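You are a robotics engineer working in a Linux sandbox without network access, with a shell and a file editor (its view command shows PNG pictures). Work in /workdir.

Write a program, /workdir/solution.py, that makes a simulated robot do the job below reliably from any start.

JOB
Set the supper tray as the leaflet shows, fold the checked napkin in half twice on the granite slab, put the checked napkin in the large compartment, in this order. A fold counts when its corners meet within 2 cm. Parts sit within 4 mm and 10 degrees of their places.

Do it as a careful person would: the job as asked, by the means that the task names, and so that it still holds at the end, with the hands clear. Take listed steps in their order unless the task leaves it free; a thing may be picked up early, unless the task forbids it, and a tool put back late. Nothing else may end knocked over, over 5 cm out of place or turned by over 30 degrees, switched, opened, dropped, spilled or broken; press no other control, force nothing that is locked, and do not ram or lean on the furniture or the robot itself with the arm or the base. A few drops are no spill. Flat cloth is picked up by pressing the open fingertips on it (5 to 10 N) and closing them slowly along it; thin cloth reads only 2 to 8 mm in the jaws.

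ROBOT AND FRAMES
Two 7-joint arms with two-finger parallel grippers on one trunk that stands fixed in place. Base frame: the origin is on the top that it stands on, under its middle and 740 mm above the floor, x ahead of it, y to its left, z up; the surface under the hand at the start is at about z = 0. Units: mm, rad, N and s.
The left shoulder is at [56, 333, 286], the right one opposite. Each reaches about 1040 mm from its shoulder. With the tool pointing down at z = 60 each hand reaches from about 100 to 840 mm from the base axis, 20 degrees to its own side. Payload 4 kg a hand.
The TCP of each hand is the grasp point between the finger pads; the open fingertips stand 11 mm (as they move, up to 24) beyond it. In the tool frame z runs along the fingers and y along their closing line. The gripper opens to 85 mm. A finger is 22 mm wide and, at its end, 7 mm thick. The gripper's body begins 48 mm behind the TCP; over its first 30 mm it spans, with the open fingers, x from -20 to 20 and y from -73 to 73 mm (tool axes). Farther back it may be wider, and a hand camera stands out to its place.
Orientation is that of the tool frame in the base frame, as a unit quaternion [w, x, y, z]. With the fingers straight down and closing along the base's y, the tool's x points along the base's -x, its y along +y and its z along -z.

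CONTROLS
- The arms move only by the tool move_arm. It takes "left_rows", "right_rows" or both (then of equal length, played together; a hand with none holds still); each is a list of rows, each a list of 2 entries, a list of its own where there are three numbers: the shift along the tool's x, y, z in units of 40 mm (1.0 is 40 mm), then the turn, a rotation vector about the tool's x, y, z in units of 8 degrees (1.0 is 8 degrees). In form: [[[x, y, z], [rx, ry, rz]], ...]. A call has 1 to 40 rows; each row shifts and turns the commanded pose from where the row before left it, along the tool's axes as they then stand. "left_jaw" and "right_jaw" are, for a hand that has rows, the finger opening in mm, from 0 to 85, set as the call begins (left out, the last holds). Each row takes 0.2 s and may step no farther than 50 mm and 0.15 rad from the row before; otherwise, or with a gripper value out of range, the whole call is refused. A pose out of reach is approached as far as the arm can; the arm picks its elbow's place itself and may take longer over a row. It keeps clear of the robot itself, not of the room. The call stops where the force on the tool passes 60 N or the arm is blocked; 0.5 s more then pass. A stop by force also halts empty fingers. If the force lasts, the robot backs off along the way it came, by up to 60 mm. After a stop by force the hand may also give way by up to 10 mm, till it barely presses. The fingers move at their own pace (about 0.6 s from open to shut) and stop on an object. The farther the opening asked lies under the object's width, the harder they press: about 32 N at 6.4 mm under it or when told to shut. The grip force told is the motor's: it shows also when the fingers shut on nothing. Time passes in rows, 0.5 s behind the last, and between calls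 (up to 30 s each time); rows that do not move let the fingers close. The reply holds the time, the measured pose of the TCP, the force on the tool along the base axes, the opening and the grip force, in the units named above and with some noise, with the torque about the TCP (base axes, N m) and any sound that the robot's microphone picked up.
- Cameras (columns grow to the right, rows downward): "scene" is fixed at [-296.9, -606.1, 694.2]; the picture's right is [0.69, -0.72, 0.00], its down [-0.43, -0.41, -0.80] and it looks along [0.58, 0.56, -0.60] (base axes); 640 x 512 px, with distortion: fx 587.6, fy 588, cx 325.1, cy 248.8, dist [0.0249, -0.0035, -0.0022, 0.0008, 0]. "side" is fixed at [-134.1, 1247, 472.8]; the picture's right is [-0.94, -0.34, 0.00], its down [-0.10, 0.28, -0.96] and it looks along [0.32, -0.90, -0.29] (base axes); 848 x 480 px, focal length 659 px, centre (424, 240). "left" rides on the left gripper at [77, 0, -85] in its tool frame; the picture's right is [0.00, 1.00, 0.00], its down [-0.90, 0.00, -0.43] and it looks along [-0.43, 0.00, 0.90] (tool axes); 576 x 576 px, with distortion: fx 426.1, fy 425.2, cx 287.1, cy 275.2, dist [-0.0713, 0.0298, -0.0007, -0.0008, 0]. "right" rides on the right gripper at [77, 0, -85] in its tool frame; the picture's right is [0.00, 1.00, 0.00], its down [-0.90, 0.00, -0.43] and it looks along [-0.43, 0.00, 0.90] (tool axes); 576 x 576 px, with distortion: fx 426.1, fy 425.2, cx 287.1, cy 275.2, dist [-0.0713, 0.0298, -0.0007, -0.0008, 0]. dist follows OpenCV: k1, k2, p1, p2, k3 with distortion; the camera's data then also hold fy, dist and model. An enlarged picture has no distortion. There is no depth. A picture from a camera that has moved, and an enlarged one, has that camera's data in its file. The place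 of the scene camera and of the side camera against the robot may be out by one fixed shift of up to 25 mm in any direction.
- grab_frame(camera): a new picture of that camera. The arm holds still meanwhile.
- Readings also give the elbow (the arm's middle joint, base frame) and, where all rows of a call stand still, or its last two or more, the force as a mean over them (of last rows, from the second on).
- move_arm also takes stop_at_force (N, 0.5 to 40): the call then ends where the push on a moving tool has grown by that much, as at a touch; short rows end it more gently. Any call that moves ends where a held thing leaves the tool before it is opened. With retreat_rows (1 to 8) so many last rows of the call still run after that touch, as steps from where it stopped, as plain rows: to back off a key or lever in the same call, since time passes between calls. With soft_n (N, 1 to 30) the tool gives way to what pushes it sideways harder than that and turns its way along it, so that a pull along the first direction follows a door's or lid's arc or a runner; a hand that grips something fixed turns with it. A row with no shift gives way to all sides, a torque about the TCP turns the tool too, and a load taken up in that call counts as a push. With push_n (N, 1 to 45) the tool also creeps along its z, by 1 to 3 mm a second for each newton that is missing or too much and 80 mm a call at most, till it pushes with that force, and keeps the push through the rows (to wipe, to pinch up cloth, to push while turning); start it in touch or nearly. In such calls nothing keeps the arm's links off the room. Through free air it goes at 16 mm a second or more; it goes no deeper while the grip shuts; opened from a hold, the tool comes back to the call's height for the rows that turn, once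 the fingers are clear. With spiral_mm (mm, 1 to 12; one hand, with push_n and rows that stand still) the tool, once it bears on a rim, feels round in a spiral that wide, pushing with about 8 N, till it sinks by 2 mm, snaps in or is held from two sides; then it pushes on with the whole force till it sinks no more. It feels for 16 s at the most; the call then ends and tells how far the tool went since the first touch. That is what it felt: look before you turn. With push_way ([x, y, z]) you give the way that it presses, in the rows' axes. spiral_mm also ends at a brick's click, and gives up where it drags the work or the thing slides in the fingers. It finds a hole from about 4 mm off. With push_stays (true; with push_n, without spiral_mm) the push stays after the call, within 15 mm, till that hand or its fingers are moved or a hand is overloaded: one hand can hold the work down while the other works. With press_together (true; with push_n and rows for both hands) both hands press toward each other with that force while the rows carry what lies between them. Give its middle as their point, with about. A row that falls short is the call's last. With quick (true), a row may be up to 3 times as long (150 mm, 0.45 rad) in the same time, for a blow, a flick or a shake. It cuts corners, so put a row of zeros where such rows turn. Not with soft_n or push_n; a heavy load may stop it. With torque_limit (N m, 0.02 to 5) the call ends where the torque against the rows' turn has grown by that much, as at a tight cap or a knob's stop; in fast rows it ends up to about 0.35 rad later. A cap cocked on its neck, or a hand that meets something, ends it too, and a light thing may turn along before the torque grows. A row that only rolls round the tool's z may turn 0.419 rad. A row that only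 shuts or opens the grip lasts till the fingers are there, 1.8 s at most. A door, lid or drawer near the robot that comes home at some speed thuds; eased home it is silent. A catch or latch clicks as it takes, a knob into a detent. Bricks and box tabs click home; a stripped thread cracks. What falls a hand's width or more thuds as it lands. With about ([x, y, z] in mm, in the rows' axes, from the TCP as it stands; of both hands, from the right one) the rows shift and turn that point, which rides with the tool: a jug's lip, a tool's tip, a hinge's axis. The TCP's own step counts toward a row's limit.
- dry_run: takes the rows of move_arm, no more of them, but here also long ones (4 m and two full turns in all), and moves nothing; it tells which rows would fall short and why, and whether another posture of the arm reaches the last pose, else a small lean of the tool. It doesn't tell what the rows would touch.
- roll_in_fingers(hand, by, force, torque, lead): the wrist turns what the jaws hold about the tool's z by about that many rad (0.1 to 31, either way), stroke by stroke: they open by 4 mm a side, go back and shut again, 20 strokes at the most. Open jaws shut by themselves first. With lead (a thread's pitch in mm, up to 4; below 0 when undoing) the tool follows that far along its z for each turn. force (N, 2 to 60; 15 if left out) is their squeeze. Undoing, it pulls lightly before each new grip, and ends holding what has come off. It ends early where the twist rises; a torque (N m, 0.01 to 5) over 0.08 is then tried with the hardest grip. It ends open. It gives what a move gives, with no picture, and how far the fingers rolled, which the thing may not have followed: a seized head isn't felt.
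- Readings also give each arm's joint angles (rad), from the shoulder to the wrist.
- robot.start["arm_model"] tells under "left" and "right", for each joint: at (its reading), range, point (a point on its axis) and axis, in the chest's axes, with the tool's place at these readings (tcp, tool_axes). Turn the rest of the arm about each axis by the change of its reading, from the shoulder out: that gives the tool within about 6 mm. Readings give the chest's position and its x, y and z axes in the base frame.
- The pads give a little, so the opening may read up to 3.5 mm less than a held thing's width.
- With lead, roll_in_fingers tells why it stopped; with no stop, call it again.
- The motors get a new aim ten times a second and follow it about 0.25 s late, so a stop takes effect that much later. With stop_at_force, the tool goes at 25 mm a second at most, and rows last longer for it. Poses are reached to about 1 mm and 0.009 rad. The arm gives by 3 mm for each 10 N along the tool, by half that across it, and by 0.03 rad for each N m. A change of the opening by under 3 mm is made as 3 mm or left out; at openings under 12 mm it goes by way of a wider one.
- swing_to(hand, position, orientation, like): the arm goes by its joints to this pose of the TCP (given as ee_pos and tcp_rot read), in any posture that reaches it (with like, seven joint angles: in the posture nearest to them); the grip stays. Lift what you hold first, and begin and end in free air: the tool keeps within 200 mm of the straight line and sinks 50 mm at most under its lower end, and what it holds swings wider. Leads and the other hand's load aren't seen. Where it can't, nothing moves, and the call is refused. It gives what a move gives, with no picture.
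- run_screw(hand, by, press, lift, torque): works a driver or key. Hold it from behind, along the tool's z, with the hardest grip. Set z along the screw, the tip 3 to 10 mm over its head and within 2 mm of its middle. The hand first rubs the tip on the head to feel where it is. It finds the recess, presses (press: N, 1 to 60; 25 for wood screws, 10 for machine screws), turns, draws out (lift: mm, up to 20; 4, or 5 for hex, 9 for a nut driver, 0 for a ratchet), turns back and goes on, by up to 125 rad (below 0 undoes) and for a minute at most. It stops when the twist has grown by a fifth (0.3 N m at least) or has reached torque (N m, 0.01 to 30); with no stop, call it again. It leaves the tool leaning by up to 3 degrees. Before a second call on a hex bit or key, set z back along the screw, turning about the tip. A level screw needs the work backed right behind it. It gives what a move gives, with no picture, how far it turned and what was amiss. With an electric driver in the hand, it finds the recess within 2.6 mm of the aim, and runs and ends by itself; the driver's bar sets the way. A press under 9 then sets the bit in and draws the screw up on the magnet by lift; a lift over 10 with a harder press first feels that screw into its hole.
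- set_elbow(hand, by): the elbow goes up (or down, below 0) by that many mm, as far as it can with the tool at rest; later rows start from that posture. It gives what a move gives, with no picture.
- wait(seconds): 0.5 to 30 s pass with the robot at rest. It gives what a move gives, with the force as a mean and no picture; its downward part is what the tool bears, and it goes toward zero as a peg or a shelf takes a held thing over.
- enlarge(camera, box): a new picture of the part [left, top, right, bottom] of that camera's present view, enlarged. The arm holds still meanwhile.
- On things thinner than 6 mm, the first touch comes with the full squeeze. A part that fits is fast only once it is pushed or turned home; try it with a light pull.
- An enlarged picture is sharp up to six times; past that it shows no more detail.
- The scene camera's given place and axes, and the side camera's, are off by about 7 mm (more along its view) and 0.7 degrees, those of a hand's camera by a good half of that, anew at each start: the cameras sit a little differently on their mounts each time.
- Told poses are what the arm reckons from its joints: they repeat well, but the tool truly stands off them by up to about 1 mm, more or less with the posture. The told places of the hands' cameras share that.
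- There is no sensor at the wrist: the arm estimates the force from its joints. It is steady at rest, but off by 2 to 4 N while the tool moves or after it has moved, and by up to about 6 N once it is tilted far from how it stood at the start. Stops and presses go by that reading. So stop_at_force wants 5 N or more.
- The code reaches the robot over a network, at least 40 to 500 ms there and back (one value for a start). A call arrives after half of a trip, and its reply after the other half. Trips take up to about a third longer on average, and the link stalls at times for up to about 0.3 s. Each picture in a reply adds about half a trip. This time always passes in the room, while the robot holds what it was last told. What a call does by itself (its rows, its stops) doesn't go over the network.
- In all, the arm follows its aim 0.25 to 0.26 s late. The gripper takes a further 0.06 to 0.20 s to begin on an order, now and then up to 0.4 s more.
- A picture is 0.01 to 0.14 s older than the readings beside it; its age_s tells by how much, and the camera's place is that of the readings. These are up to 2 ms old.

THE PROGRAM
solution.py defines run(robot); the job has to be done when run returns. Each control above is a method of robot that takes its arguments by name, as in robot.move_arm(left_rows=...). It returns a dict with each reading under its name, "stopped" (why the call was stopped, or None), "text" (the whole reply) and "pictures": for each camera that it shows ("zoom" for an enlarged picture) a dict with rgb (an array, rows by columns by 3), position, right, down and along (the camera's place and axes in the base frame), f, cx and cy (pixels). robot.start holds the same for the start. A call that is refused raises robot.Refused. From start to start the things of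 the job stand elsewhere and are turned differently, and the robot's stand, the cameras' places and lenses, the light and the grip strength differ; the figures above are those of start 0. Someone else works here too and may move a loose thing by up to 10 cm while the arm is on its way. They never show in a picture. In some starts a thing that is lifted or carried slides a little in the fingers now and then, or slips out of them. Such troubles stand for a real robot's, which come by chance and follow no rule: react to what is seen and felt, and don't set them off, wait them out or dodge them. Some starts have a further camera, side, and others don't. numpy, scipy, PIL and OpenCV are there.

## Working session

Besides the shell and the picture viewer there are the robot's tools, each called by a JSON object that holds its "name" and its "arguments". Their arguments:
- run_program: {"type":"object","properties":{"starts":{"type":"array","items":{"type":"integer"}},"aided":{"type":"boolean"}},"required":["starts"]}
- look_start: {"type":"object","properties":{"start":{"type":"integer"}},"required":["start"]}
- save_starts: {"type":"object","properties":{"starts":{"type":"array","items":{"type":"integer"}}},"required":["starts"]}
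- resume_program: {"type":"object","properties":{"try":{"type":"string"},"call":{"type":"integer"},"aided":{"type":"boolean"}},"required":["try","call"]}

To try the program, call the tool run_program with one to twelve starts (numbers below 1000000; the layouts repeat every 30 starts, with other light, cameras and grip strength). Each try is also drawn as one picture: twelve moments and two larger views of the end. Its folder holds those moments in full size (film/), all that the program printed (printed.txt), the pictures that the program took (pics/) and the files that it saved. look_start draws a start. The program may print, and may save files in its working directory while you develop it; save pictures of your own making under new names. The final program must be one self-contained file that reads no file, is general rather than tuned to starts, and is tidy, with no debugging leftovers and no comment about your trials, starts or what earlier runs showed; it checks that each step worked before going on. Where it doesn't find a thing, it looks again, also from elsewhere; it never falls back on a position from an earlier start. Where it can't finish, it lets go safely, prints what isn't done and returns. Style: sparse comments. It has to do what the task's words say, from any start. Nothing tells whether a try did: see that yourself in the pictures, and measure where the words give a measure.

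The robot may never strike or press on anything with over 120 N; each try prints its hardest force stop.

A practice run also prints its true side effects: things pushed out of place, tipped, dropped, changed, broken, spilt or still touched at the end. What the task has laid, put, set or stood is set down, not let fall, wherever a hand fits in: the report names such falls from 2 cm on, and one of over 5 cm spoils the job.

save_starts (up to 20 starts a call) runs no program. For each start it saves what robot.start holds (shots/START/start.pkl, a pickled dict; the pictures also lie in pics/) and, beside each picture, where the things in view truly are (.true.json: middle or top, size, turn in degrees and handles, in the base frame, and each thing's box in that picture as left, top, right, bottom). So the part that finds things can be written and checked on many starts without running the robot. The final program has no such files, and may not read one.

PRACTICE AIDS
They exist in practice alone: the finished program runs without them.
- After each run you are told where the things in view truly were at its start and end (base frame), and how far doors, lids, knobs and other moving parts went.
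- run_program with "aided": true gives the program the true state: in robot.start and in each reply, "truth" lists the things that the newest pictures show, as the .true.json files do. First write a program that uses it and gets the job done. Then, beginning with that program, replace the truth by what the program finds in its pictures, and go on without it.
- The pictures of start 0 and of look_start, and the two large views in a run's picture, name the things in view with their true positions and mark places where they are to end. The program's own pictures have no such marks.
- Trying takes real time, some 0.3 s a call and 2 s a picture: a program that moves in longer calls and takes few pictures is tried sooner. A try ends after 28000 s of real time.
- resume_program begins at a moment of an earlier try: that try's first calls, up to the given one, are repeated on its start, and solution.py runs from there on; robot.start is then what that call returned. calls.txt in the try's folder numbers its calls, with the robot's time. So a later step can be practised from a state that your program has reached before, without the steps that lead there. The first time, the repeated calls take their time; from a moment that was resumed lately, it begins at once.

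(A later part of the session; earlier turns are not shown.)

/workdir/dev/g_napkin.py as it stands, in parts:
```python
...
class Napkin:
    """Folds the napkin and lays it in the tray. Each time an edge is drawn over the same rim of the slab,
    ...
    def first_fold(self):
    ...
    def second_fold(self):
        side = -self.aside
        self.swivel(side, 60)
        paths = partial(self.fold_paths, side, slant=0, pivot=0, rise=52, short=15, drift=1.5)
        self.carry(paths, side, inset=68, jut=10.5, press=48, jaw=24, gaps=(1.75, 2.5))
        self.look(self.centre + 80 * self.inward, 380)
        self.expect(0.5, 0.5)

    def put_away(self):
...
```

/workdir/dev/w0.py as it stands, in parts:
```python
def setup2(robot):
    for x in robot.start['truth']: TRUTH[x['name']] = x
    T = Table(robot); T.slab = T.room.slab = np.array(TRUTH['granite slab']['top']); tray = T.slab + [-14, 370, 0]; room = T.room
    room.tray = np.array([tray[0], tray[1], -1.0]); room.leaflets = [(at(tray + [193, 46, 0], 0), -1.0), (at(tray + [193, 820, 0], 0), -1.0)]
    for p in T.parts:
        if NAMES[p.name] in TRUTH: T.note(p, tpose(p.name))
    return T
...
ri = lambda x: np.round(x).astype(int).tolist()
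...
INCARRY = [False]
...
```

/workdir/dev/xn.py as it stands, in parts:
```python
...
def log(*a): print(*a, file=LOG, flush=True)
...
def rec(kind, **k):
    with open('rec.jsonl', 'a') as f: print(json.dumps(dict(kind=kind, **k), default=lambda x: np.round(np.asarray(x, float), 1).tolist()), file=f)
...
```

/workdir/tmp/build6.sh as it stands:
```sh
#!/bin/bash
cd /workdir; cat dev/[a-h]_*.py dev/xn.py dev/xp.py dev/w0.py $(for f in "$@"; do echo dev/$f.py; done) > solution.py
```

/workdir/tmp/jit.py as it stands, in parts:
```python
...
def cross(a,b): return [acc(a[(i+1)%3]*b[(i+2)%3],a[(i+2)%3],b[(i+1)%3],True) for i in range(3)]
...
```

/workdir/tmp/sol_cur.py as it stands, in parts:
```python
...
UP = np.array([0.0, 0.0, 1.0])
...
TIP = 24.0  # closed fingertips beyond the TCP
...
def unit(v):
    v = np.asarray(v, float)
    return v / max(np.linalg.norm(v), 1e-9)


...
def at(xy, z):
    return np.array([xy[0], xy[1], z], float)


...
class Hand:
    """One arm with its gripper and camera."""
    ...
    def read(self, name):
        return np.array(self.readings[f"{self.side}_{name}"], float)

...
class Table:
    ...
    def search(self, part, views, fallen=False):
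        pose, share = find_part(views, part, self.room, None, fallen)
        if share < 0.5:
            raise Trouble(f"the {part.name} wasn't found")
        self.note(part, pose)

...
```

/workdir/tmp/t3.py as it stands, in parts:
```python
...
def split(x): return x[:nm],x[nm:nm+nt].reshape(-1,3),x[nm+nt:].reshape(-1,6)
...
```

View /workdir/tmp/m1.png

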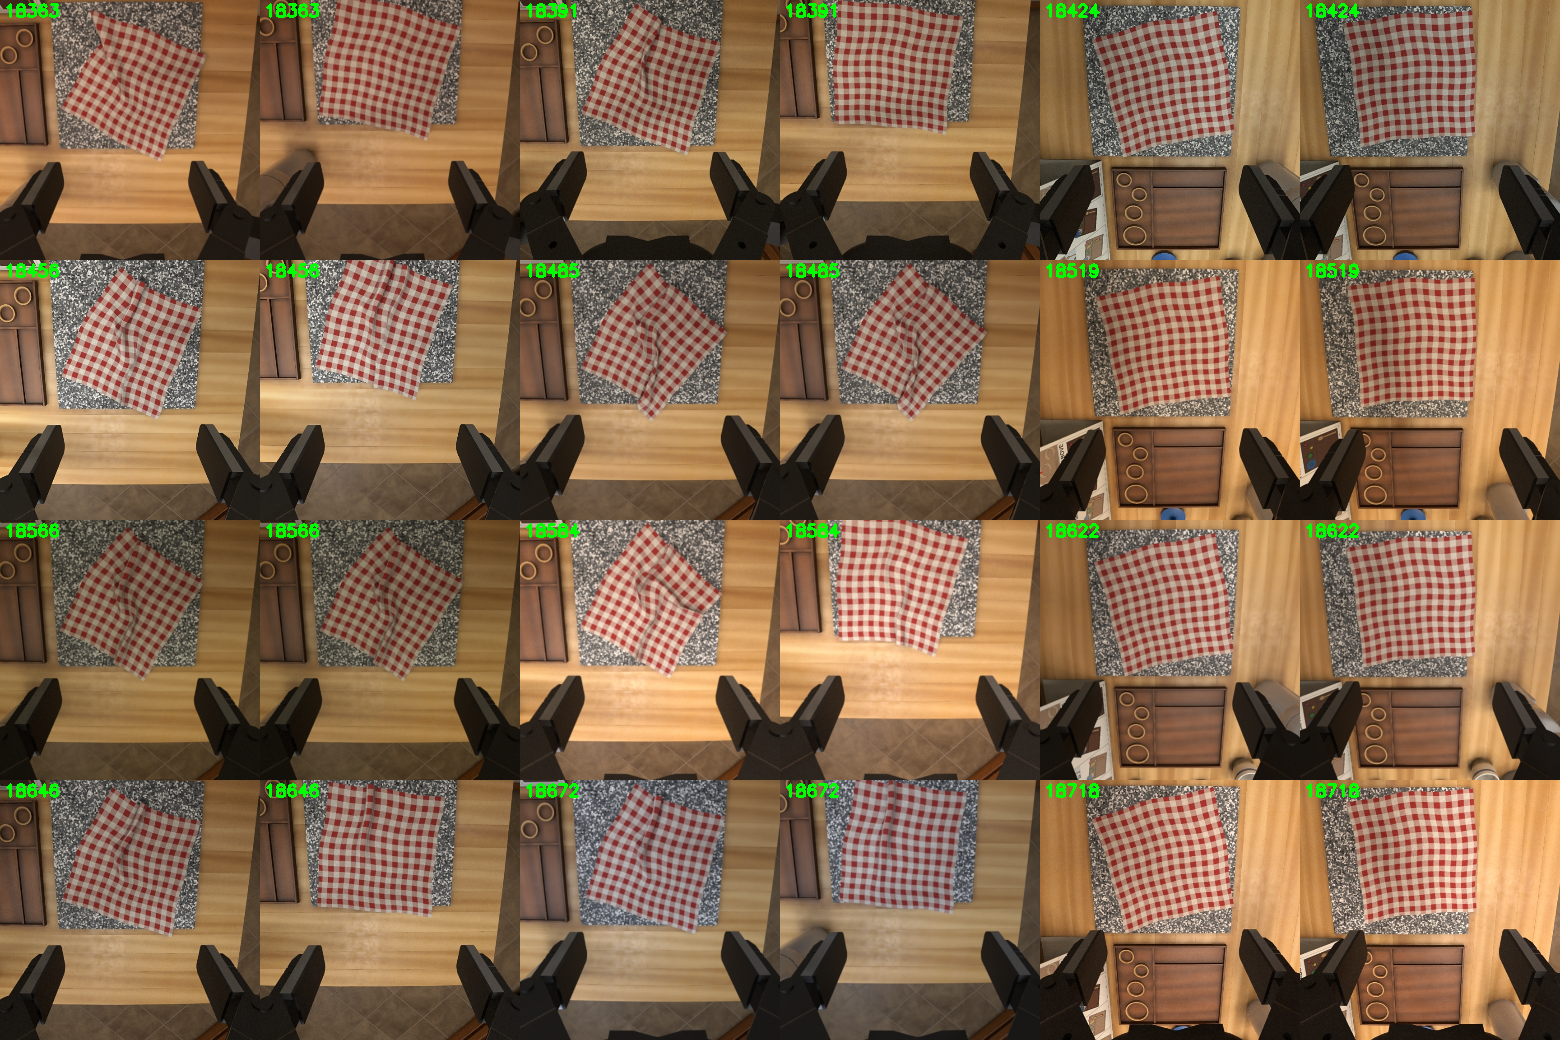

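```bash
cd /workdir && cp old/v71/g_napkin.py dev/g_napkin.py && for d in runs/066_start16560 runs/066_start16592 runs/066_start16628 runs/066_start16729 runs/066_start16693 runs/066_start16777 runs/066_start16801 runs/070_start17643 runs/070_start17731 runs/065_start16441 runs/065_start16473 runs/072_start18424 runs/072_start18519; do echo "== $d"; python - "$d" <<'EOF'
import sys,re,json
d=sys.argv[1]; L=open(d+'/log.txt').read().split('\n')
idx=[i for i,l in enumerate(L) if l.startswith('LOC two')][0]
sh=[i for i,l in enumerate(L[:idx]) if l.startswith('LOC shut')][-1]
for l in L[sh-1:idx+1]:
    m=re.search(r"(\{.*?\}) -> (\[.*?\])",l)
    if m: print('  ',m.group(1)[:45],m.group(2))
for l in open(d+'/rec.jsonl'):
    r=json.loads(l)
    if r['kind']=='two': print('  ',r['K']); break
EOF
done; ls runs/066_start16560
```

```text
== runs/066_start16560
   {'right_rows': 1, 'right_jaw': 0.0} [351.6, -436.3, 40.0]
   {'right_rows': 25} [379.5, -134.7, 49.6]
   {'right_rows': 1, 'right_jaw': 22.0} [379.7, -134.5, 49.3]
   {'right_rows': 4} [380.7, -122.1, 141.3]
   {'right_rows': 8, 'right_jaw': 85.0} [323.0, -197.1, 290.5]
   [[318.0, -122.0, 11.0], [314.0, -118.0, 9.0], [321.0, -118.0, 11.0], [315.0, -127.0, 9.0]]
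== runs/066_start16592
   {'right_rows': 1, 'right_jaw': 0.0} [383.0, -367.3, 40.7]
   {'right_rows': 25} [397.7, -74.1, 46.9]
   {'right_rows': 1, 'right_jaw': 22.0} [397.8, -74.0, 47.1]
   {'right_rows': 4} [396.7, -61.8, 139.2]
   {'right_rows': 8, 'right_jaw': 85.0} [346.9, -129.9, 290.3]
   [[336.0, -51.0, 10.0], [328.0, -53.0, 10.0], [329.0, -56.0, 12.0], [331.0, -57.0, 9.0]]
== runs/066_start16628
   {'right_rows': 1, 'right_jaw': 0.0} [379.9, -365.0, 40.9]
   {'right_rows': 25} [397.3, -64.2, 46.3]
   {'right_rows': 1, 'right_jaw': 22.0} [397.6, -64.0, 46.5]
   {'right_rows': 4} [397.4, -52.0, 138.4]
   {'right_rows': 8, 'right_jaw': 85.0} [345.4, -127.3, 290.9]
   [[335.0, -45.0, 11.0], [335.0, -46.0, 10.0], [330.0, -45.0, 11.0], [335.0, -53.0, 9.0]]
== runs/066_start16729
   {'right_rows': 1, 'right_jaw': 0.0} [360.8, -436.5, 40.3]
   {'right_rows': 25} [378.7, -142.3, 46.1]
   {'right_rows': 1, 'right_jaw': 22.0} [378.8, -142.3, 46.2]
   {'right_rows': 4} [378.7, -130.1, 138.7]
   {'right_rows': 8, 'right_jaw': 85.0} [326.5, -199.1, 291.0]
   [[314.0, -122.0, 10.0], [312.0, -123.0, 10.0], [309.0, -122.0, 10.0], [313.0, -129.0, 9.0]]
== runs/066_start16693
   {'right_rows': 1, 'right_jaw': 0.0} [393.9, -400.6, 40.5]
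   {'right_rows': 25} [396.6, -105.1, 47.2]
   {'right_rows': 1, 'right_jaw': 22.0} [396.6, -105.2, 47.1]
   {'right_rows': 4} [396.5, -92.6, 139.5]
   {'right_rows': 8, 'right_jaw': 85.0} [350.8, -166.9, 289.9]
   [[327.0, -90.0, 10.0], [330.0, -92.0, 9.0], [326.0, -93.0, 18.0], [339.0, -96.0, 9.0]]
== runs/066_start16777
   {'right_rows': 1, 'right_jaw': 0.0} [380.5, -331.5, 40.3]
   {'right_rows': 25} [398.1, -36.5, 46.6]
   {'right_rows': 1, 'right_jaw': 22.0} [398.2, -36.5, 46.7]
   {'right_rows': 4} [398.7, -24.2, 138.4]
   {'right_rows': 8, 'right_jaw': 85.0} [347.1, -93.5, 290.3]
   [[336.0, -24.0, 11.0], [336.0, -14.0, 10.0], [331.0, -21.0, 11.0], [336.0, -20.0, 9.0]]
== runs/066_start16801
   {'right_rows': 1, 'right_jaw': 0.0} [172.5, -763.3, 39.8]
   {'right_rows': 26} [487.5, -758.4, 47.3]
   {'right_rows': 1, 'right_jaw': 22.0} [487.7, -757.9, 47.8]
   {'right_rows': 4} [497.9, -756.1, 139.3]
   {'right_rows': 8, 'right_jaw': 85.0} [402.6, -701.2, 291.2]
   [[493.0, -819.0, 11.0], [494.0, -827.0, 10.0], [493.0, -823.0, 11.0], [491.0, -821.0, 9.0]]
== runs/070_start17643
   {'right_rows': 1, 'right_jaw': 0.0} [171.6, -660.8, 39.9]
   {'right_rows': 24} [476.2, -657.4, 47.7]
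   {'right_rows': 1, 'right_jaw': 22.0} [476.2, -657.5, 47.6]
   {'right_rows': 4} [487.9, -657.0, 140.3]
   {'right_rows': 8, 'right_jaw': 85.0} [399.1, -605.2, 291.2]
   [[479.0, -725.0, 11.0], [490.0, -734.0, 10.0], [482.0, -730.0, 12.0], [486.0, -732.0, 9.0]]
== runs/070_start17731
   {'right_rows': 1, 'right_jaw': 0.0} [172.2, -760.1, 40.3]
   {'right_rows': 24} [479.0, -758.1, 49.6]
   {'right_rows': 1, 'right_jaw': 22.0} [478.9, -758.2, 49.3]
   {'right_rows': 4} [490.5, -757.0, 141.0]
   {'right_rows': 8, 'right_jaw': 85.0} [401.9, -707.2, 291.5]
   [[483.0, -827.0, 11.0], [493.0, -834.0, 10.0], [486.0, -828.0, 12.0], [488.0, -831.0, 9.0]]
== runs/065_start16441
   {'right_rows': 1, 'right_jaw': 0.0} [174.0, -760.4, 41.0]
   {'right_rows': 26} [489.1, -756.8, 46.2]
   {'right_rows': 1, 'right_jaw': 22.0} [489.2, -756.9, 46.6]
   {'right_rows': 4} [499.8, -754.6, 138.9]
   {'right_rows': 8, 'right_jaw': 85.0} [403.2, -697.4, 290.3]
   [[492.0, -820.0, 11.0], [495.0, -828.0, 10.0], [491.0, -822.0, 11.0], [490.0, -821.0, 9.0]]
== runs/065_start16473
   {'right_rows': 1, 'right_jaw': 0.0} [173.3, -656.7, 40.2]
   {'right_rows': 24} [482.1, -652.1, 49.2]
   {'right_rows': 1, 'right_jaw': 22.0} [482.1, -652.1, 49.1]
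   {'right_rows': 4} [493.7, -651.3, 141.4]
   {'right_rows': 8, 'right_jaw': 85.0} [400.6, -593.4, 290.9]
   [[489.0, -712.0, 11.0], [490.0, -722.0, 10.0], [488.0, -714.0, 11.0], [486.0, -716.0, 9.0]]
== runs/072_start18424
   {'right_rows': 1, 'right_jaw': 0.0} [171.6, -678.1, 40.9]
   {'right_rows': 24} [466.7, -672.4, 47.3]
   {'right_rows': 1, 'right_jaw': 22.0} [466.6, -672.3, 47.4]
   {'right_rows': 4} [479.1, -670.2, 139.9]
   {'right_rows': 8, 'right_jaw': 85.0} [395.2, -610.8, 290.0]
   [[472.0, -740.0, 11.0], [483.0, -739.0, 10.0], [468.0, -737.0, 13.0], [491.0, -743.0, 9.0]]
== runs/072_start18519
   {'right_rows': 1, 'right_jaw': 0.0} [174.2, -770.2, 40.0]
   {'right_rows': 24} [472.3, -769.4, 48.4]
   {'right_rows': 1, 'right_jaw': 22.0} [472.1, -769.2, 47.9]
   {'right_rows': 4} [483.5, -767.9, 139.6]
   {'right_rows': 8, 'right_jaw': 85.0} [398.8, -703.9, 291.1]
   [[474.0, -835.0, 11.0], [484.0, -835.0, 10.0], [474.0, -830.0, 12.0], [490.0, -843.0, 9.0]]
calls.txt
film
film.png
log.txt
pics
printed.txt
rec.jsonl
solution.py
views.pkl
```

```bash
cd /workdir && git status 2>/dev/null | head -1; cat tmp/mock.py | head -80; sed -n 1,12p runs/066_start16628/calls.txt | cut -c1-300
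```

```text
import pickle,sys,os,importlib.util,numpy as np,json,cv2,time
from scipy.spatial.transform import Rotation
spec=importlib.util.spec_from_file_location('solution','/workdir/solution.py')
os.makedirs('/workdir/tmp/mk_start%s'%sys.argv[1],exist_ok=True); os.chdir('/workdir/tmp/mk_start%s'%sys.argv[1]); open('log.txt','w').close()
S=importlib.util.module_from_spec(spec); spec.loader.exec_module(S)
class Robot:
    class Refused(Exception): pass
    def __init__(s,n):
        s.start=pickle.load(open('/workdir/shots/%d/start.pkl'%(n%30),'rb')); s.r=dict(s.start); s.ch={h:S.Chain(s.start,h) for h in('left','right')}; s.n=0
        s.t0=list({t['name']:t for c in ('right','left','scene','side') for t in json.load(open('/workdir/shots/%d/pics/000_%s.true.json'%(n%30,c)))['things']}.values()); s.held=None
        s.c=np.array([t for t in s.t0 if t['name']=='checked napkin'][0]['own_corners']); s.start['truth']=s.truth(); s.rows=0; s.mid=s.c.mean(0); s.size=np.array([161.,161.]); s.yaw=0
    def truth(s):
        out=[dict(t) for t in s.t0]
        for t in out:
            if t['name']=='checked napkin': t['own_corners']=s.c.tolist()
        return out
    def out(s,text=""):
        s.c[:,2]=30 if os.environ.get("UP") else s.c[:,2]
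        s.r.update(text=text,stopped=None,truth=s.truth()); return dict(s.r)
    def put(s,h,p,R,q):
        x,y,z,w=Rotation.from_matrix(R).as_quat(); s.r[h+'_ee_pos']=p.round(1).tolist(); s.r[h+'_tcp_rot']=[w,x,y,z]; s.r[h+'_joint angles']=q.tolist()
    def move_arm(s,**k):
        for h in('left','right'):
            if h+'_rows' not in k: continue
            p=np.array(s.r[h+'_ee_pos'])
            w,x,y,z=s.r[h+'_tcp_rot']; R=Rotation.from_quat([x,y,z,w]).as_matrix()
            W={'soup cup':5,'soup cup cover':22,'relish dish':51,'salt pot':31,'pepper pot':31,'beech soup spoon':12}
            near=min((t for t in s.t0 if t['name'] in W),key=lambda t:abs(np.linalg.norm((t['centre']-p-15*R[:,2])[:2])-39*(t['name']=='soup cup')))
            if s.held and k.get(h+'_jaw',0)>5:
                t=s.held[0]; z0=66 if 'cover' in t['name'] else 6; t['centre'][2]=z0+t['size'][2]/2; t['foot_top_z']=[z0,z0+t['size'][2]]; s.held=None; s.r[h+'_finger_gap']=k[h+'_jaw']
            elif k.get(h+'_jaw',9)<5 and np.linalg.norm(near['centre']-p)<75:
                s.held=(near,R.T@(near['centre']-p),near['yaw']-S.heading(R[:,1])); s.r[h+'_finger_gap']=W[near['name']]
            elif h+'_jaw' in k:
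                if s.r[h+'_finger_gap']>5 and k[h+'_jaw']<5: s.g=p
                if s.r[h+'_finger_gap']<5 and k[h+'_jaw']>5 and p[2]<80:
                    d=(p-s.g)[:2]; ax=int(abs(d[1])>abs(d[0])); sg=np.sign(d[ax]); c=s.c.copy()
                    if s.n<2:
                        for i in range(4):
                            if (c[i,ax]-c[:,ax].mean())*sg<0:
                                j=min((j for j in range(4) if (c[j,ax]-c[:,ax].mean())*sg>0),key=lambda j:abs(c[j,1-ax]-c[i,1-ax])); s.c[i]=c[j]
                        s.mid[ax]+=sg*81; s.size[ax]/=2
                    else: s.mid[:2]=p[:2]+80*S.unit(S.at(R[:,2],0))[:2]
                    s.n+=1
                s.r[h+'_finger_gap']=max(k[h+'_jaw'],(1.6,2.0,2.9)[min(s.n,2)])
            w,x,y,z=s.r[h+'_tcp_rot']; R=Rotation.from_quat([x,y,z,w]).as_matrix(); q=np.array([s.r[h+'_joint angles']])
            assert 1<=len(k[h+'_rows'])<=40
            for d,r in k[h+'_rows']:
                assert np.linalg.norm(d)*40<=50*(1+2*k.get("quick",0)) and np.linalg.norm(r)*8<=8.6*(1+2*k.get("quick",0)); s.rows+=1
                p=p+R@np.array(d)*40; R=R@Rotation.from_rotvec(np.radians(8*np.array(r))).as_matrix(); q,_,_=s.ch[h].approach(q,(p,R),3)
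            if k.get('push_n') and s.r[h+'_finger_gap']>60:
                p0=np.array(s.r[h+'_ee_pos']); a=sum(r[2] for d,r in k[h+'_rows'])*-8; T=S.turn(S.UP,a); s.c=(s.c-p0)@T.T+p0+(p-p0)*[1,1,0]; s.mid=T@(s.mid-p0)+p0+(p-p0)*[1,1,0]
                s.yaw+=a
                if abs(s.yaw)>60: q4=round(s.yaw/90); s.yaw-=90*q4; s.size=s.size[::-1].copy() if q4%2 else s.size
            s.put(h,p,R,q[0])
            if s.held: t=s.held[0]; t['centre']=(p+R@s.held[1]).tolist(); t['yaw']=s.held[2]+S.heading(R[:,1])
        return s.out()
    def swing_to(s,hand,position,orientation,like):
        w,x,y,z=orientation; s.put(hand,np.array(position),Rotation.from_quat([x,y,z,w]).as_matrix(),np.array(like)); return s.out()
    def grab_frame(s,camera): return {'pictures':{camera:s.start['pictures'].get(camera)},'truth':s.truth(),'text':''}
    def enlarge(s,camera,box): return {'pictures':{'zoom':s.start['pictures'].get(camera)},'truth':s.truth(),'text':''}
R=Robot(int(sys.argv[1]))
def fake(view,near,half=270):
    ce=R.mid.copy(); sz=R.size
    O=S.Outline(ce,R.yaw,[np.array([ce+sz[k%2]*S.way(R.yaw+90*k)+t*S.way(R.yaw+90*k+90) for t in np.arange(-sz[1-k%2]+12,sz[1-k%2]-12,3)]) for k in range(4)]); O.whole=True; return O
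os.environ["MOCK"]="1"; S.see_rim=lambda v,near,n,reach:(S.at([t for t in R.t0 if t["name"]=="granite slab"][0]["top"],0)-193*n,n)
S.see_napkin=fake; S.fit_tray=lambda v,p,m,*c,**k:(p,m,1.0)
t=time.time(); S.run(R); print('cpu %.1f rows %d'%(time.time()-t,R.rows),end=' ')
1 5.5 s move_arm
2 12.7 s move_arm
3 12.9 s grab_frame
4 15.1 s move_arm
5 15.3 s grab_frame
6 19.6 s move_arm
7 19.9 s grab_frame
8 23.5 s move_arm
9 23.8 s grab_frame
10 27.4 s move_arm
11 28.7 s move_arm
12 30.0 s move_arm
```

```bash
cd /workdir && cat > dev/w11.py <<'EOF'

_reach = Hand.reach
def _reach2(H, options, jaw, spare=()):
    path = _reach(H, options, jaw, spare)
    if INCARRY[0] and jaw < 60:
        tips = [p + TIP * r[:, 2] for p, r in path]
        lay = 'tray' in spare
        log('LOC path', H.side, len(path), tips[4].round())
        f = unit(at(tips[4] - tips[1], 0)); s = np.cross(UP, f)
        for i in range(4, len(path)):
            p, r = path[i]; back = -r[:, 2]; x = r[:, 0] * np.sign(r[:, 0] @ s)
            if lay and i > 9: f = unit(at(tips[-1] - tips[-5], 0)); s = np.cross(UP, f)
            elif lay: f = -unit(at(tips[4] - tips[1], 0)); s = np.cross(UP, f)
            x = r[:, 0] * np.sign(r[:, 0] @ s)
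            log('LOC   ', i, ri([(tips[i] - tips[4]) @ f, (tips[i] - tips[4]) @ s, tips[i][2]]), 'tilt', ri(np.degrees(np.arctan2(back @ f, back[2]))), 'roll', ri(np.degrees(np.arcsin(back @ s))), 'edge yaw', ri(np.degrees(np.arctan2(-x @ f, x @ s))), 'up', ri(np.degrees(np.arcsin(x[2]))))
    return path
Hand.reach = _reach2
def run(robot):
    T = setup2(robot); N = Napkin(T)
    try: N.first_fold(); N.second_fold(); N.put_away()
    except Trouble as e: log('LOC trouble', e)
EOF
bash tmp/build6.sh w11; for s in 8 3 1; do python tmp/mock.py $s >/dev/null 2>&1; grep -E "LOC (path|  )" tmp/mk_start$s/log.txt | cut -c5- > tmp/p$s.txt; rm -rf tmp/mk_start$s; done; paste <(awk '{printf "%-62s\n",$0}' tmp/p8.txt) <(awk '{printf "%-62s\n",$0}' tmp/p3.txt) tmp/p1.txt | sed 's/edge yaw/ey/g; s/  */ /g' | column -t -s$'\t'
```

```text
bash: column: command not found
```

```bash
cd /workdir && for s in 8 3 1; do sed -i 's/edge yaw/ey/g; s/  */ /g; s/tilt/t/; s/roll/r/' tmp/p$s.txt; done; paste <(awk '{printf "%-46s\n",$0}' tmp/p8.txt) <(awk '{printf "%-46s\n",$0}' tmp/p3.txt) tmp/p1.txt
```

```text
path right 23 [ 250. -347. 22.]               	path right 23 [ 189. -706. 22.]               	path right 23 [ 189. -918. 22.]
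 4 [0, 0, 22] t -42 r 0 ey 0 up 0             	 4 [0, 0, 22] t -42 r 0 ey 0 up 0             	 4 [0, 0, 22] t -42 r 0 ey 0 up 0
 5 [8, 0, 30] t -34 r 1 ey -5 up 3            	 5 [8, 0, 30] t -32 r -3 ey 6 up -1           	 5 [8, 0, 30] t -32 r -3 ey 6 up -1
 6 [15, 0, 38] t -26 r -5 ey -9 up 9          	 6 [15, 0, 38] t -22 r -5 ey 13 up 0          	 6 [15, 0, 38] t -22 r -5 ey 13 up 0
 7 [25, -6, 44] t -15 r -8 ey -18 up 13       	 7 [25, 6, 44] t -13 r -3 ey 20 up -1         	 7 [25, 6, 44] t -13 r -3 ey 20 up -1
 8 [34, -12, 51] t -4 r -8 ey -28 up 9        	 8 [34, 12, 51] t -4 r -1 ey 28 up -1         	 8 [34, 12, 51] t -4 r -1 ey 28 up -1
 9 [44, -17, 57] t 5 r -5 ey -35 up 1         	 9 [44, 17, 57] t 4 r 3 ey 35 up 0            	 9 [44, 17, 57] t 4 r 3 ey 35 up 0
 10 [72, -41, 57] t 9 r -10 ey -43 up 1       	 10 [71, 40, 57] t 9 r 10 ey 43 up -1         	 10 [71, 40, 57] t 9 r 10 ey 43 up -1
 11 [99, -64, 57] t 14 r -17 ey -50 up 1      	 11 [98, 63, 57] t 14 r 17 ey 50 up -1        	 11 [98, 63, 57] t 14 r 17 ey 50 up -1
 12 [128, -88, 58] t 17 r -25 ey -58 up 0     	 12 [126, 87, 58] t 17 r 25 ey 58 up 0        	 12 [126, 87, 58] t 17 r 25 ey 58 up 0
 13 [160, -108, 52] t 18 r -27 ey -59 up 0    	 13 [158, 107, 52] t 18 r 27 ey 59 up 0       	 13 [158, 107, 52] t 18 r 27 ey 59 up 0
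 14 [193, -129, 46] t 18 r -29 ey -61 up 0    	 14 [189, 127, 46] t 18 r 29 ey 61 up 0       	 14 [189, 127, 46] t 18 r 29 ey 61 up 0
 15 [225, -149, 40] t 19 r -31 ey -62 up 0    	 15 [221, 147, 40] t 19 r 31 ey 62 up 0       	 15 [221, 147, 40] t 19 r 31 ey 62 up 0
 16 [257, -169, 34] t 19 r -34 ey -64 up 0    	 16 [253, 167, 34] t 19 r 34 ey 64 up 0       	 16 [253, 167, 34] t 19 r 34 ey 64 up 0
 17 [275, -144, 25] t 25 r -30 ey -53 up 0    	 17 [270, 142, 24] t 24 r 29 ey 53 up 0       	 17 [270, 142, 24] t 25 r 30 ey 53 up 0
 18 [287, -115, 24] t 30 r -25 ey -43 up 0    	 18 [283, 115, 25] t 23 r 20 ey 43 up 0       	 18 [283, 115, 24] t 30 r 25 ey 43 up 0
 19 [295, -85, 24] t 34 r -19 ey -32 up 0     	 19 [289, 86, 25] t 22 r 13 ey 32 up 0        	 19 [289, 86, 24] t 29 r 17 ey 32 up 0
 20 [296, -54, 24] t 36 r -13 ey -21 up 0     	 20 [291, 57, 24] t 22 r 8 ey 21 up 0         	 20 [291, 57, 25] t 23 r 16 ey 25 up -6
 21 [292, -23, 24] t 37 r -6 ey -11 up 0      	 21 [287, 27, 25] t 22 r 4 ey 11 up 0         	 21 [287, 27, 24] t 18 r 15 ey 16 up -11
 22 [283, 7, 25] t 30 r 0 ey 0 up 0           	 22 [277, -1, 24] t 22 r 0 ey 0 up 0          	 22 [277, -1, 25] t 15 r 15 ey 6 up -14
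path right 20 [ 385. -349. 22.]               	path right 20 [ 190. -662. 22.]               	path right 20 [ 192. -755. 22.]
 4 [0, 0, 22] t -42 r 0 ey 0 up 0             	 4 [0, 0, 22] t -42 r 0 ey 0 up 0             	 4 [0, 0, 22] t -42 r 0 ey 0 up 0
 5 [8, 0, 32] t -32 r 0 ey 0 up 0             	 5 [8, 0, 32] t -32 r 0 ey 0 up 0             	 5 [8, 0, 32] t -32 r 0 ey 0 up 0
 6 [15, 0, 43] t -22 r 0 ey 0 up 0            	 6 [15, 0, 43] t -22 r 0 ey 0 up 0            	 6 [15, 0, 43] t -22 r 0 ey 0 up 0
 7 [31, 0, 52] t -8 r 0 ey 0 up 0             	 7 [31, 0, 52] t -9 r 0 ey 0 up 0             	 7 [31, 0, 52] t -8 r 0 ey 0 up 0
 8 [47, 0, 64] t 5 r 0 ey 0 up 0              	 8 [47, 0, 63] t 5 r 0 ey 0 up 0              	 8 [47, 0, 63] t 5 r 0 ey 0 up 0
 9 [88, 0, 63] t 18 r 0 ey 0 up 0             	 9 [91, 0, 63] t 17 r 0 ey 0 up 0             	 9 [91, 0, 63] t 17 r 0 ey 0 up 0
 10 [129, 0, 63] t 30 r 0 ey 0 up 0           	 10 [135, 0, 64] t 28 r 0 ey 0 up 0           	 10 [135, 0, 64] t 30 r 0 ey 0 up 0
 11 [172, 0, 54] t 33 r 0 ey 0 up 0           	 11 [181, 0, 55] t 28 r 0 ey 0 up 0           	 11 [181, 0, 54] t 33 r 0 ey 0 up 0
 12 [216, 0, 45] t 35 r 0 ey 0 up 0           	 12 [226, 0, 46] t 28 r 0 ey 0 up 0           	 12 [226, 0, 45] t 35 r 0 ey 0 up 0
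 13 [259, 0, 36] t 38 r 0 ey 0 up 0           	 13 [272, 0, 36] t 28 r 0 ey 0 up 0           	 13 [272, 0, 36] t 32 r 5 ey 3 up -4
 14 [261, 0, 26] t 38 r 0 ey 0 up 0           	 14 [274, 0, 26] t 28 r 0 ey 0 up 0           	 14 [274, 0, 26] t 32 r 5 ey 3 up -4
 15 [263, 0, 26] t 38 r 0 ey 0 up 0           	 15 [276, -1, 26] t 28 r 0 ey 0 up 0          	 15 [276, -1, 26] t 31 r 6 ey 3 up -5
 16 [265, -1, 27] t 38 r 0 ey 0 up 0          	 16 [278, -1, 26] t 28 r 0 ey 0 up 0          	 16 [278, -1, 26] t 31 r 6 ey 3 up -5
 17 [267, -1, 26] t 38 r 0 ey 0 up 0          	 17 [280, -1, 26] t 28 r 0 ey 0 up 0          	 17 [280, -1, 27] t 31 r 6 ey 3 up -5
 18 [269, -1, 26] t 37 r 0 ey 0 up 0          	 18 [282, -1, 26] t 28 r 0 ey 0 up 0          	 18 [282, -1, 26] t 30 r 6 ey 3 up -5
 19 [271, -2, 27] t 30 r 0 ey 0 up 0          	 19 [284, -2, 26] t 28 r 0 ey 0 up 0          	 19 [284, -2, 26] t 27 r 3 ey 1 up -2
path right 18 [ 417. -327. 27.]               	path right 18 [ 213. -642. 27.]               	path right 18 [ 216. -715. 27.]
 4 [0, 0, 27] t 42 r 0 ey 0 up 0              	 4 [0, 0, 27] t 42 r 0 ey 0 up 0              	 4 [0, 0, 27] t 42 r 0 ey 0 up 0
 5 [-10, 0, 60] t 22 r 0 ey 0 up 0            	 5 [-10, 0, 60] t 22 r 0 ey 0 up 0            	 5 [-10, 0, 60] t 22 r 0 ey 0 up 0
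 6 [-36, 0, 95] t 8 r 0 ey 0 up 0             	 6 [-36, 0, 95] t 8 r 0 ey 0 up 0             	 6 [-36, 0, 95] t 8 r 0 ey 0 up 0
 7 [-79, 0, 145] t 0 r 0 ey 0 up 0            	 7 [-79, 0, 145] t 0 r 0 ey 0 up 0            	 7 [-79, 0, 145] t 0 r 0 ey 0 up 0
 8 [-99, 0, 190] t 0 r 0 ey 0 up 0            	 8 [-99, 0, 190] t 0 r 0 ey 0 up 0            	 8 [-99, 0, 190] t 0 r 0 ey 0 up 0
 9 [-99, 0, 255] t 0 r 0 ey 0 up 0            	 9 [-99, 0, 255] t 0 r 0 ey 0 up 0            	 9 [-99, 0, 255] t 0 r 0 ey 0 up 0
 10 [-686, -124, 255] t 16 r -5 ey -1 up 5    	 10 [-581, 74, 255] t 0 r 0 ey 0 up 0         	 10 [-441, 74, 255] t 0 r 0 ey 0 up 0
 11 [-686, -124, 190] t 12 r -4 ey 0 up 4     	 11 [-581, 74, 190] t 0 r 0 ey 0 up 0         	 11 [-441, 74, 190] t 0 r 0 ey 0 up 0
 12 [-641, -124, 146] t 3 r -1 ey 0 up 1      	 12 [-536, 74, 146] t 0 r 0 ey 0 up 0         	 12 [-396, 74, 146] t 0 r 0 ey 0 up 0
 13 [-601, -124, 108] t 0 r 0 ey 0 up 0       	 13 [-496, 74, 108] t 0 r 0 ey 0 up 0         	 13 [-356, 74, 108] t 0 r 0 ey 0 up 0
 14 [-564, -124, 72] t 3 r 0 ey 0 up 0        	 14 [-459, 74, 72] t 3 r 0 ey 0 up 0          	 14 [-319, 74, 72] t 3 r 0 ey 0 up 0
 15 [-531, -124, 40] t 12 r 0 ey 0 up 0       	 15 [-426, 74, 40] t 11 r 2 ey 0 up -2        	 15 [-286, 74, 40] t 12 r 0 ey 0 up 0
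 16 [-510, -124, 22] t 22 r 0 ey 0 up 0       	 16 [-405, 74, 22] t 22 r 4 ey 2 up -4        	 16 [-265, 74, 22] t 22 r 0 ey 0 up 0
 17 [-501, -124, 14] t 28 r 0 ey 0 up 0       	 17 [-396, 74, 14] t 29 r 3 ey 2 up -3        	 17 [-256, 74, 14] t 28 r 0 ey 0 up 0
```

```bash
cd /workdir; cat dev/g_napkin.py; cat tmp/build6.sh; cat dev/w1.py; cat dev/w10.py; cat tmp/tr.sh
```

```text
def tips_at(point, facing, flip, tilt=0.0):
    """Shut fingertips at a point, closing along `facing`; with a tilt the wrist goes ahead that way."""
    r = turn(way(facing + 90), tilt) @ tool(facing + flip)
    return point - TIP * r[:, 2], r


def scoop(foot, inward, jut=10, flip=90, jaw=24, deep=4):
    """The way of a finger that slips under the jutting cloth and lifts it off the slab."""
    r = tips_at(foot, heading(inward), flip, -42)[1]
    cos, sin, _ = way(42)
    low, to_tcp = 7 * sin + 0.5, jaw / 2 * (cos * inward + sin * UP) - reach_of_tips(jaw) * r[:, 2]
    marks = (-jut - 9, 60), (-jut - 9, low), (-1, low), (0, low + 9.5), (deep, low + 9.5)
    return [(at(foot + far * inward, z) + to_tcp, r) for far, z in marks]


class Napkin:
    """Folds the napkin and lays it in the tray. Each time an edge is drawn over the same rim of the slab,
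    so that a finger gets under all of its layers."""

    def __init__(self, table):
        self.table, self.room = table, table.room
        self.hand = self.view = self.outline = None
        self.rim = self.inward = self.aside = self.in_front = None
        self.level = CLOTH

    @property
    def centre(self):
        return at(self.outline.centre, 0)

    def look(self, near, distance=470):
        self.table.use(self.hand)
        for turned, farther in ((0, 0), (45, 70), (0, 140)):
            with suppress(Trouble):
                yaws = self.room.tray[2] + turned + np.arange(0, 360, 90)
                self.view = self.hand.look_at(at(near, self.level), distance + farther, yaws)
                self.outline = see_napkin(self.view, at(near, self.level))
                if self.outline and self.outline.whole:
                    return
                near = self.outline.centre if self.outline else near
        raise Trouble("the napkin wasn't seen whole")

    def expect(self, *sides):
        """Checks the outline's size against these shares of the napkin's side."""
        size = np.sort(self.outline.size)
        if np.abs(size - NAPKIN * np.array(sides)).max() > 18:
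            raise Trouble(f"the napkin doesn't lie as it should, it measures {size[0]:.0f} by {size[1]:.0f} mm")

    def corner(self, *ways):
        return at(max(self.outline.corners, key=lambda corner: corner @ sum(ways)), 0)

    def edge(self, near):
        return at(self.outline.edge(near, self.inward), 0)

    def squared(self, direction):
        """The direction of the outline's sides that is nearest to this one."""
        return way(self.outline.yaw + 90 * np.round(wrap(heading(direction) - self.outline.yaw) / 90))

    def see_rim(self, reach):
        view = copy(self.view)
        view.free = view.free.copy()
        view.hide(self.outline.points)
        self.rim, self.inward = see_rim(view, self.rim, self.inward, reach) or (self.rim, self.inward)

    def survey(self):
        """Looks at the flat napkin and picks the rim: the outer one if the arm reaches it, else the front one."""
        self.hand = self.table.nearest(self.room.slab)[0]
        self.look(self.room.slab, 520)
        self.expect(1, 1)
        far, middle = (way(self.room.tray[2] + a) for a in (0, -90 if self.hand.side == "left" else 90))
        self.in_front = self.hand.chain.stretch(scoop(self.centre - SLAB * middle - 100 * far, middle)[1]) >= 0.6
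        self.inward, self.aside = (far, middle) if self.in_front else (middle, far)
        self.rim = self.centre - SLAB * self.inward
        self.see_rim(32)

    def swivel(self, side, leeway):
        """Turns the cloth till that side of it faces the rim, and takes it to where the rim is reached best."""
        inward, yaw, length = self.inward, self.outline.yaw, self.outline.size.max()

        def strain(spot):
            poses = (scoop(spot, inward)[1], tips_at(spot + 30 * inward, 0, 0),
                     tips_at(spot + 300 * inward, heading(inward), 0, 20))
            return max(map(self.hand.chain.stretch, poses)) + norm(spot - self.rim) / 1000

        goal = min((self.rim + by * self.aside for by in np.linspace(-leeway, leeway, 9)), key=strain)
        goal, spin = goal + (length / 2 + 15) * inward, wrap(heading(-inward) - heading(self.squared(side)))
        spins = [spin, spin - 360 * np.sign(spin)] if abs(spin) > 135 else [spin]
        self.hand.drag(at(self.centre, CLOTH), goal - self.centre, [way(yaw), way(yaw + 90)], spins)
        self.look(goal, 330 + length / 2.3)

    def draw_over(self, side, inset, want, press):
        """Draws the cloth till it juts over the rim `inset` from a corner; gives that spot of the rim and the jut."""
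        for left in range(4, -1, -1):
            self.see_rim(6)
            inward = self.inward
            corner, other = self.corner(-inward, side), self.corner(-inward, -side)
            grip = self.edge(corner + inset * unit(other - corner))
            jut, spin = (self.rim - grip) @ inward, wrap(heading(inward) - heading(self.squared(inward)))
            if abs(jut - want) < 2.2 and abs(spin) < 3.2 or not left:
                return grip + jut * inward, jut
            point = self.edge((corner + other) / 2) + press * inward
            shift = (self.rim - point - turn(UP, spin) @ (grip - point)) @ inward - want
            shift = (shift + np.sign(shift)) * inward
            self.hand.drag(at(point, CLOTH), shift, [np.cross(UP, inward)], [spin])
            self.look(self.centre + shift - 30 * inward, 520 if self.outline.size.min() > 0.7 * NAPKIN else 470)

    def carry(self, paths, side, inset, jut, press, jaw, gaps, step=25, spare=()):
        """Scoops up the edge and takes it along one of `paths`; the fingers' gap tells if all layers are in them."""
        hand = self.hand
        for tries, more in enumerate((0, 2, -2, 5, 0)):
            path = hand.reach(paths(*self.draw_over(side, inset, jut + more, press)), jaw, spare)
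            hand.move(path[1:2], step=15, settle=1)
            hand.move(path[2:5], step=3)
            hand.stay(jaw=0)
            if gaps[0] < hand.gap < gaps[1] + (tries > 0):
                break
            hand.stay(jaw=jaw)
            hand.move(path[3::-1], step=6)
            hand.drag(at(self.centre, CLOTH), 25 * self.inward, [np.cross(UP, self.inward)])
            self.look(self.centre, 520)
        else:
            raise Trouble("the napkin's edge couldn't be taken")
        stop = hand.move(path[5:], step=step)
        if stop and norm(hand.pose[0] - path[-1][0]) > 20:
            raise Trouble(f"the arm was stopped with the napkin: {stop}")
        hand.stay(jaw=22)
        p, r = hand.pose
        hand.move([(p + 8 * UP - 12 * r[:, 2], r), (p + 70 * UP - 25 * r[:, 2], r)], step=25)

    def fold_paths(self, side, foot, jut, slant, pivot, rise, short, drift):
        """Ways to turn the edge over. With a slant it is peeled off slantwise, so that its other corner comes along,
        and then swung square about a pivot on the crease. short and drift allow for the bend and for creep."""
        inward = self.inward
        start, target = self.corner(side, -inward), self.corner(side, inward)
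        aside = unit(self.corner(-side, -inward) - start + self.corner(-side, inward) - target)
        sign = np.sign(np.cross(inward, aside)[2])
        ahead, slant = sign * np.cross(aside, UP), sign * slant
        pivot = ((target + start - 2 * foot) @ ahead - short) / 2 * ahead + pivot * aside
        drift = ((target - start) @ aside + drift) * aside
        facing, skew = heading(ahead), wrap(heading(ahead) - heading(inward))
        normal = way(facing + slant)
        marks = [(28 * ahead, 0.6 * rise, 0.4 * slant, -22), (60 * way(facing + slant / 2), rise, 1.1 * slant, 5),
                 (pivot @ normal * normal, rise, 1.8 * slant, 30)]
        for done in np.linspace(0, 1, 7):
            normal = way(facing + slant * (1 - done))
            marks.append(((1.92 + 0.08 * done) * (pivot @ normal) * normal + done * drift, 15 if done else 25,
                          2 * (slant * (1 - done) + skew), min(38, 75 - 45 * done)))
        options = []
        for flip, lean in product((90, -90), (40, 34, 28, 22)):
            path, wanted = scoop(foot, inward, jut, flip), []
            for shift, height, yaw, tilt in marks:
                yaw += heading(inward)
                toward_leaflet = max(way(yaw - self.room.tray[2])[0], 0.1)
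                tilt = min(tilt, lean / toward_leaflet)
                wanted.append(tips_at(at(foot + shift, self.level + height), yaw, flip, tilt))
            wanted = subdivide(path[-1], wanted, 50, 0.25)
            eased = [self.hand.chain.eased(pose) for pose in wanted]
            cost = (40 - lean) / 30 + max(norm((a[1] - b[1])[:, 2]) for a, b in zip(wanted, eased))
            options.append((cost, path + eased))
        return options

    def lay_paths(self, foot, jut):
        """Ways to let the folded napkin hang plumb from its loose edges and trail it into the compartment."""
        chain, inward, box, options = self.hand.chain, self.inward, self.room.on_tray(COMPARTMENT), []
        offset = 0.45 * (foot - self.centre) @ np.cross(UP, -inward)
        for facing, flip, lean in product(self.room.tray[2] + np.array([90, 0, -90]), (90, -90), (28, 18, 8)):
            end = box + (67 - jut) * way(facing) + offset * way(facing + 90)
            lift = [chain.eased(tips_at(at(foot + far * inward, z), heading(-inward), flip, tilt))
                    for far, z, tilt in ((46, 60, 22), (72, 95, 8), (115, 145, 0), (135, 190, 0), (135, 255, 0))]
            land = [chain.eased(tips_at(at(end - far * way(facing), z), facing, flip, min(tilt, lean)))
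                    for far, z, tilt in ((185, 255, 0), (185, 190, 0), (140, 146, 0), (100, 108, 0), (63, 72, 3),
                                         (30, 40, 12), (9, 22, 22), (0, 14, 28))]
            if min(norm((p - chain.base)[:2]) for p, _ in subdivide(lift[-1], land, 40)) > 190:
                path = scoop(foot, inward, jut, -flip, 40, 20) + lift + land
                options.append((abs(wrap(facing - heading(-inward))) / 400 + (28 - lean) / 60, path))
        return options

    def first_fold(self):
        self.survey()
        side, (short, drift) = -self.aside, (9, -1) if self.in_front else (3, -7)
        paths = partial(self.fold_paths, side, slant=32, pivot=77, rise=48, short=short, drift=drift)
        self.carry(paths, side, inset=45, jut=10.5, press=35, jaw=24, gaps=(1.1, 1.95))
        self.level = CLOTH + 2
        self.look(self.centre + 80 * self.inward)
        self.expect(0.5, 1)

    def second_fold(self):
        side, (short, drift) = -self.aside, (2, -1.5) if self.in_front else (15, 1.5)
        self.swivel(side, 60)
        paths = partial(self.fold_paths, side, slant=0, pivot=0, rise=52, short=short, drift=drift)
        self.carry(paths, side, inset=68, jut=10.5, press=48, jaw=24, gaps=(1.75, 2.5))
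        self.look(self.centre + 80 * self.inward, 380)
        self.expect(0.5, 0.5)

    def put_away(self):
        self.table.find_tray(self.hand)
        self.swivel(self.inward, 80)
        self.carry(self.lay_paths, self.aside, inset=72, jut=12.5, press=48, jaw=40, gaps=(2.45, 4.2), step=16,
                   spare=("tray",))
        box = self.room.on_tray(COMPARTMENT)
        self.look(box, 330)
        self.expect(0.5, 0.5)
        if np.abs((self.outline.corners - box) @ turn(UP, self.room.tray[2]))[:, :2].max() > 108:
            raise Trouble("the napkin doesn't lie wholly in the compartment")
        if see_flap(self.view, self.outline) is not None:
            raise Trouble("a corner of the napkin has flipped back")
#!/bin/bash
cd /workdir; cat dev/[a-h]_*.py dev/xn.py dev/xp.py dev/w0.py $(for f in "$@"; do echo dev/$f.py; done) > solution.py

def run(robot):
    T = setup2(robot); N = Napkin(T); log('LOC variant', start_no() % 30)
    try: N.first_fold(); N.second_fold(); N.put_away()
    except Trouble as e: log('LOC trouble', e)

_swivel = Napkin.swivel
def run(robot):
    T = setup2(robot); N = Napkin(T); V = (start_no() // 30) % 3 == 2; log('LOC variant', start_no() % 30, int(V))
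    Napkin.swivel = lambda N, side, leeway: _swivel(N, -side if V and not leeway else side, leeway)
    try: N.first_fold(); N.second_fold(); N.put_away()
    except Trouble as e: log('LOC trouble', e)
python /workdir/tmp/tr.py $1 | sed 's/{jut:\([0-9.]*\),true:/\1/g; s/{off://; s/yaw://; s/stopped stopped in row . (right hand):the held thing left th /!/g'
```

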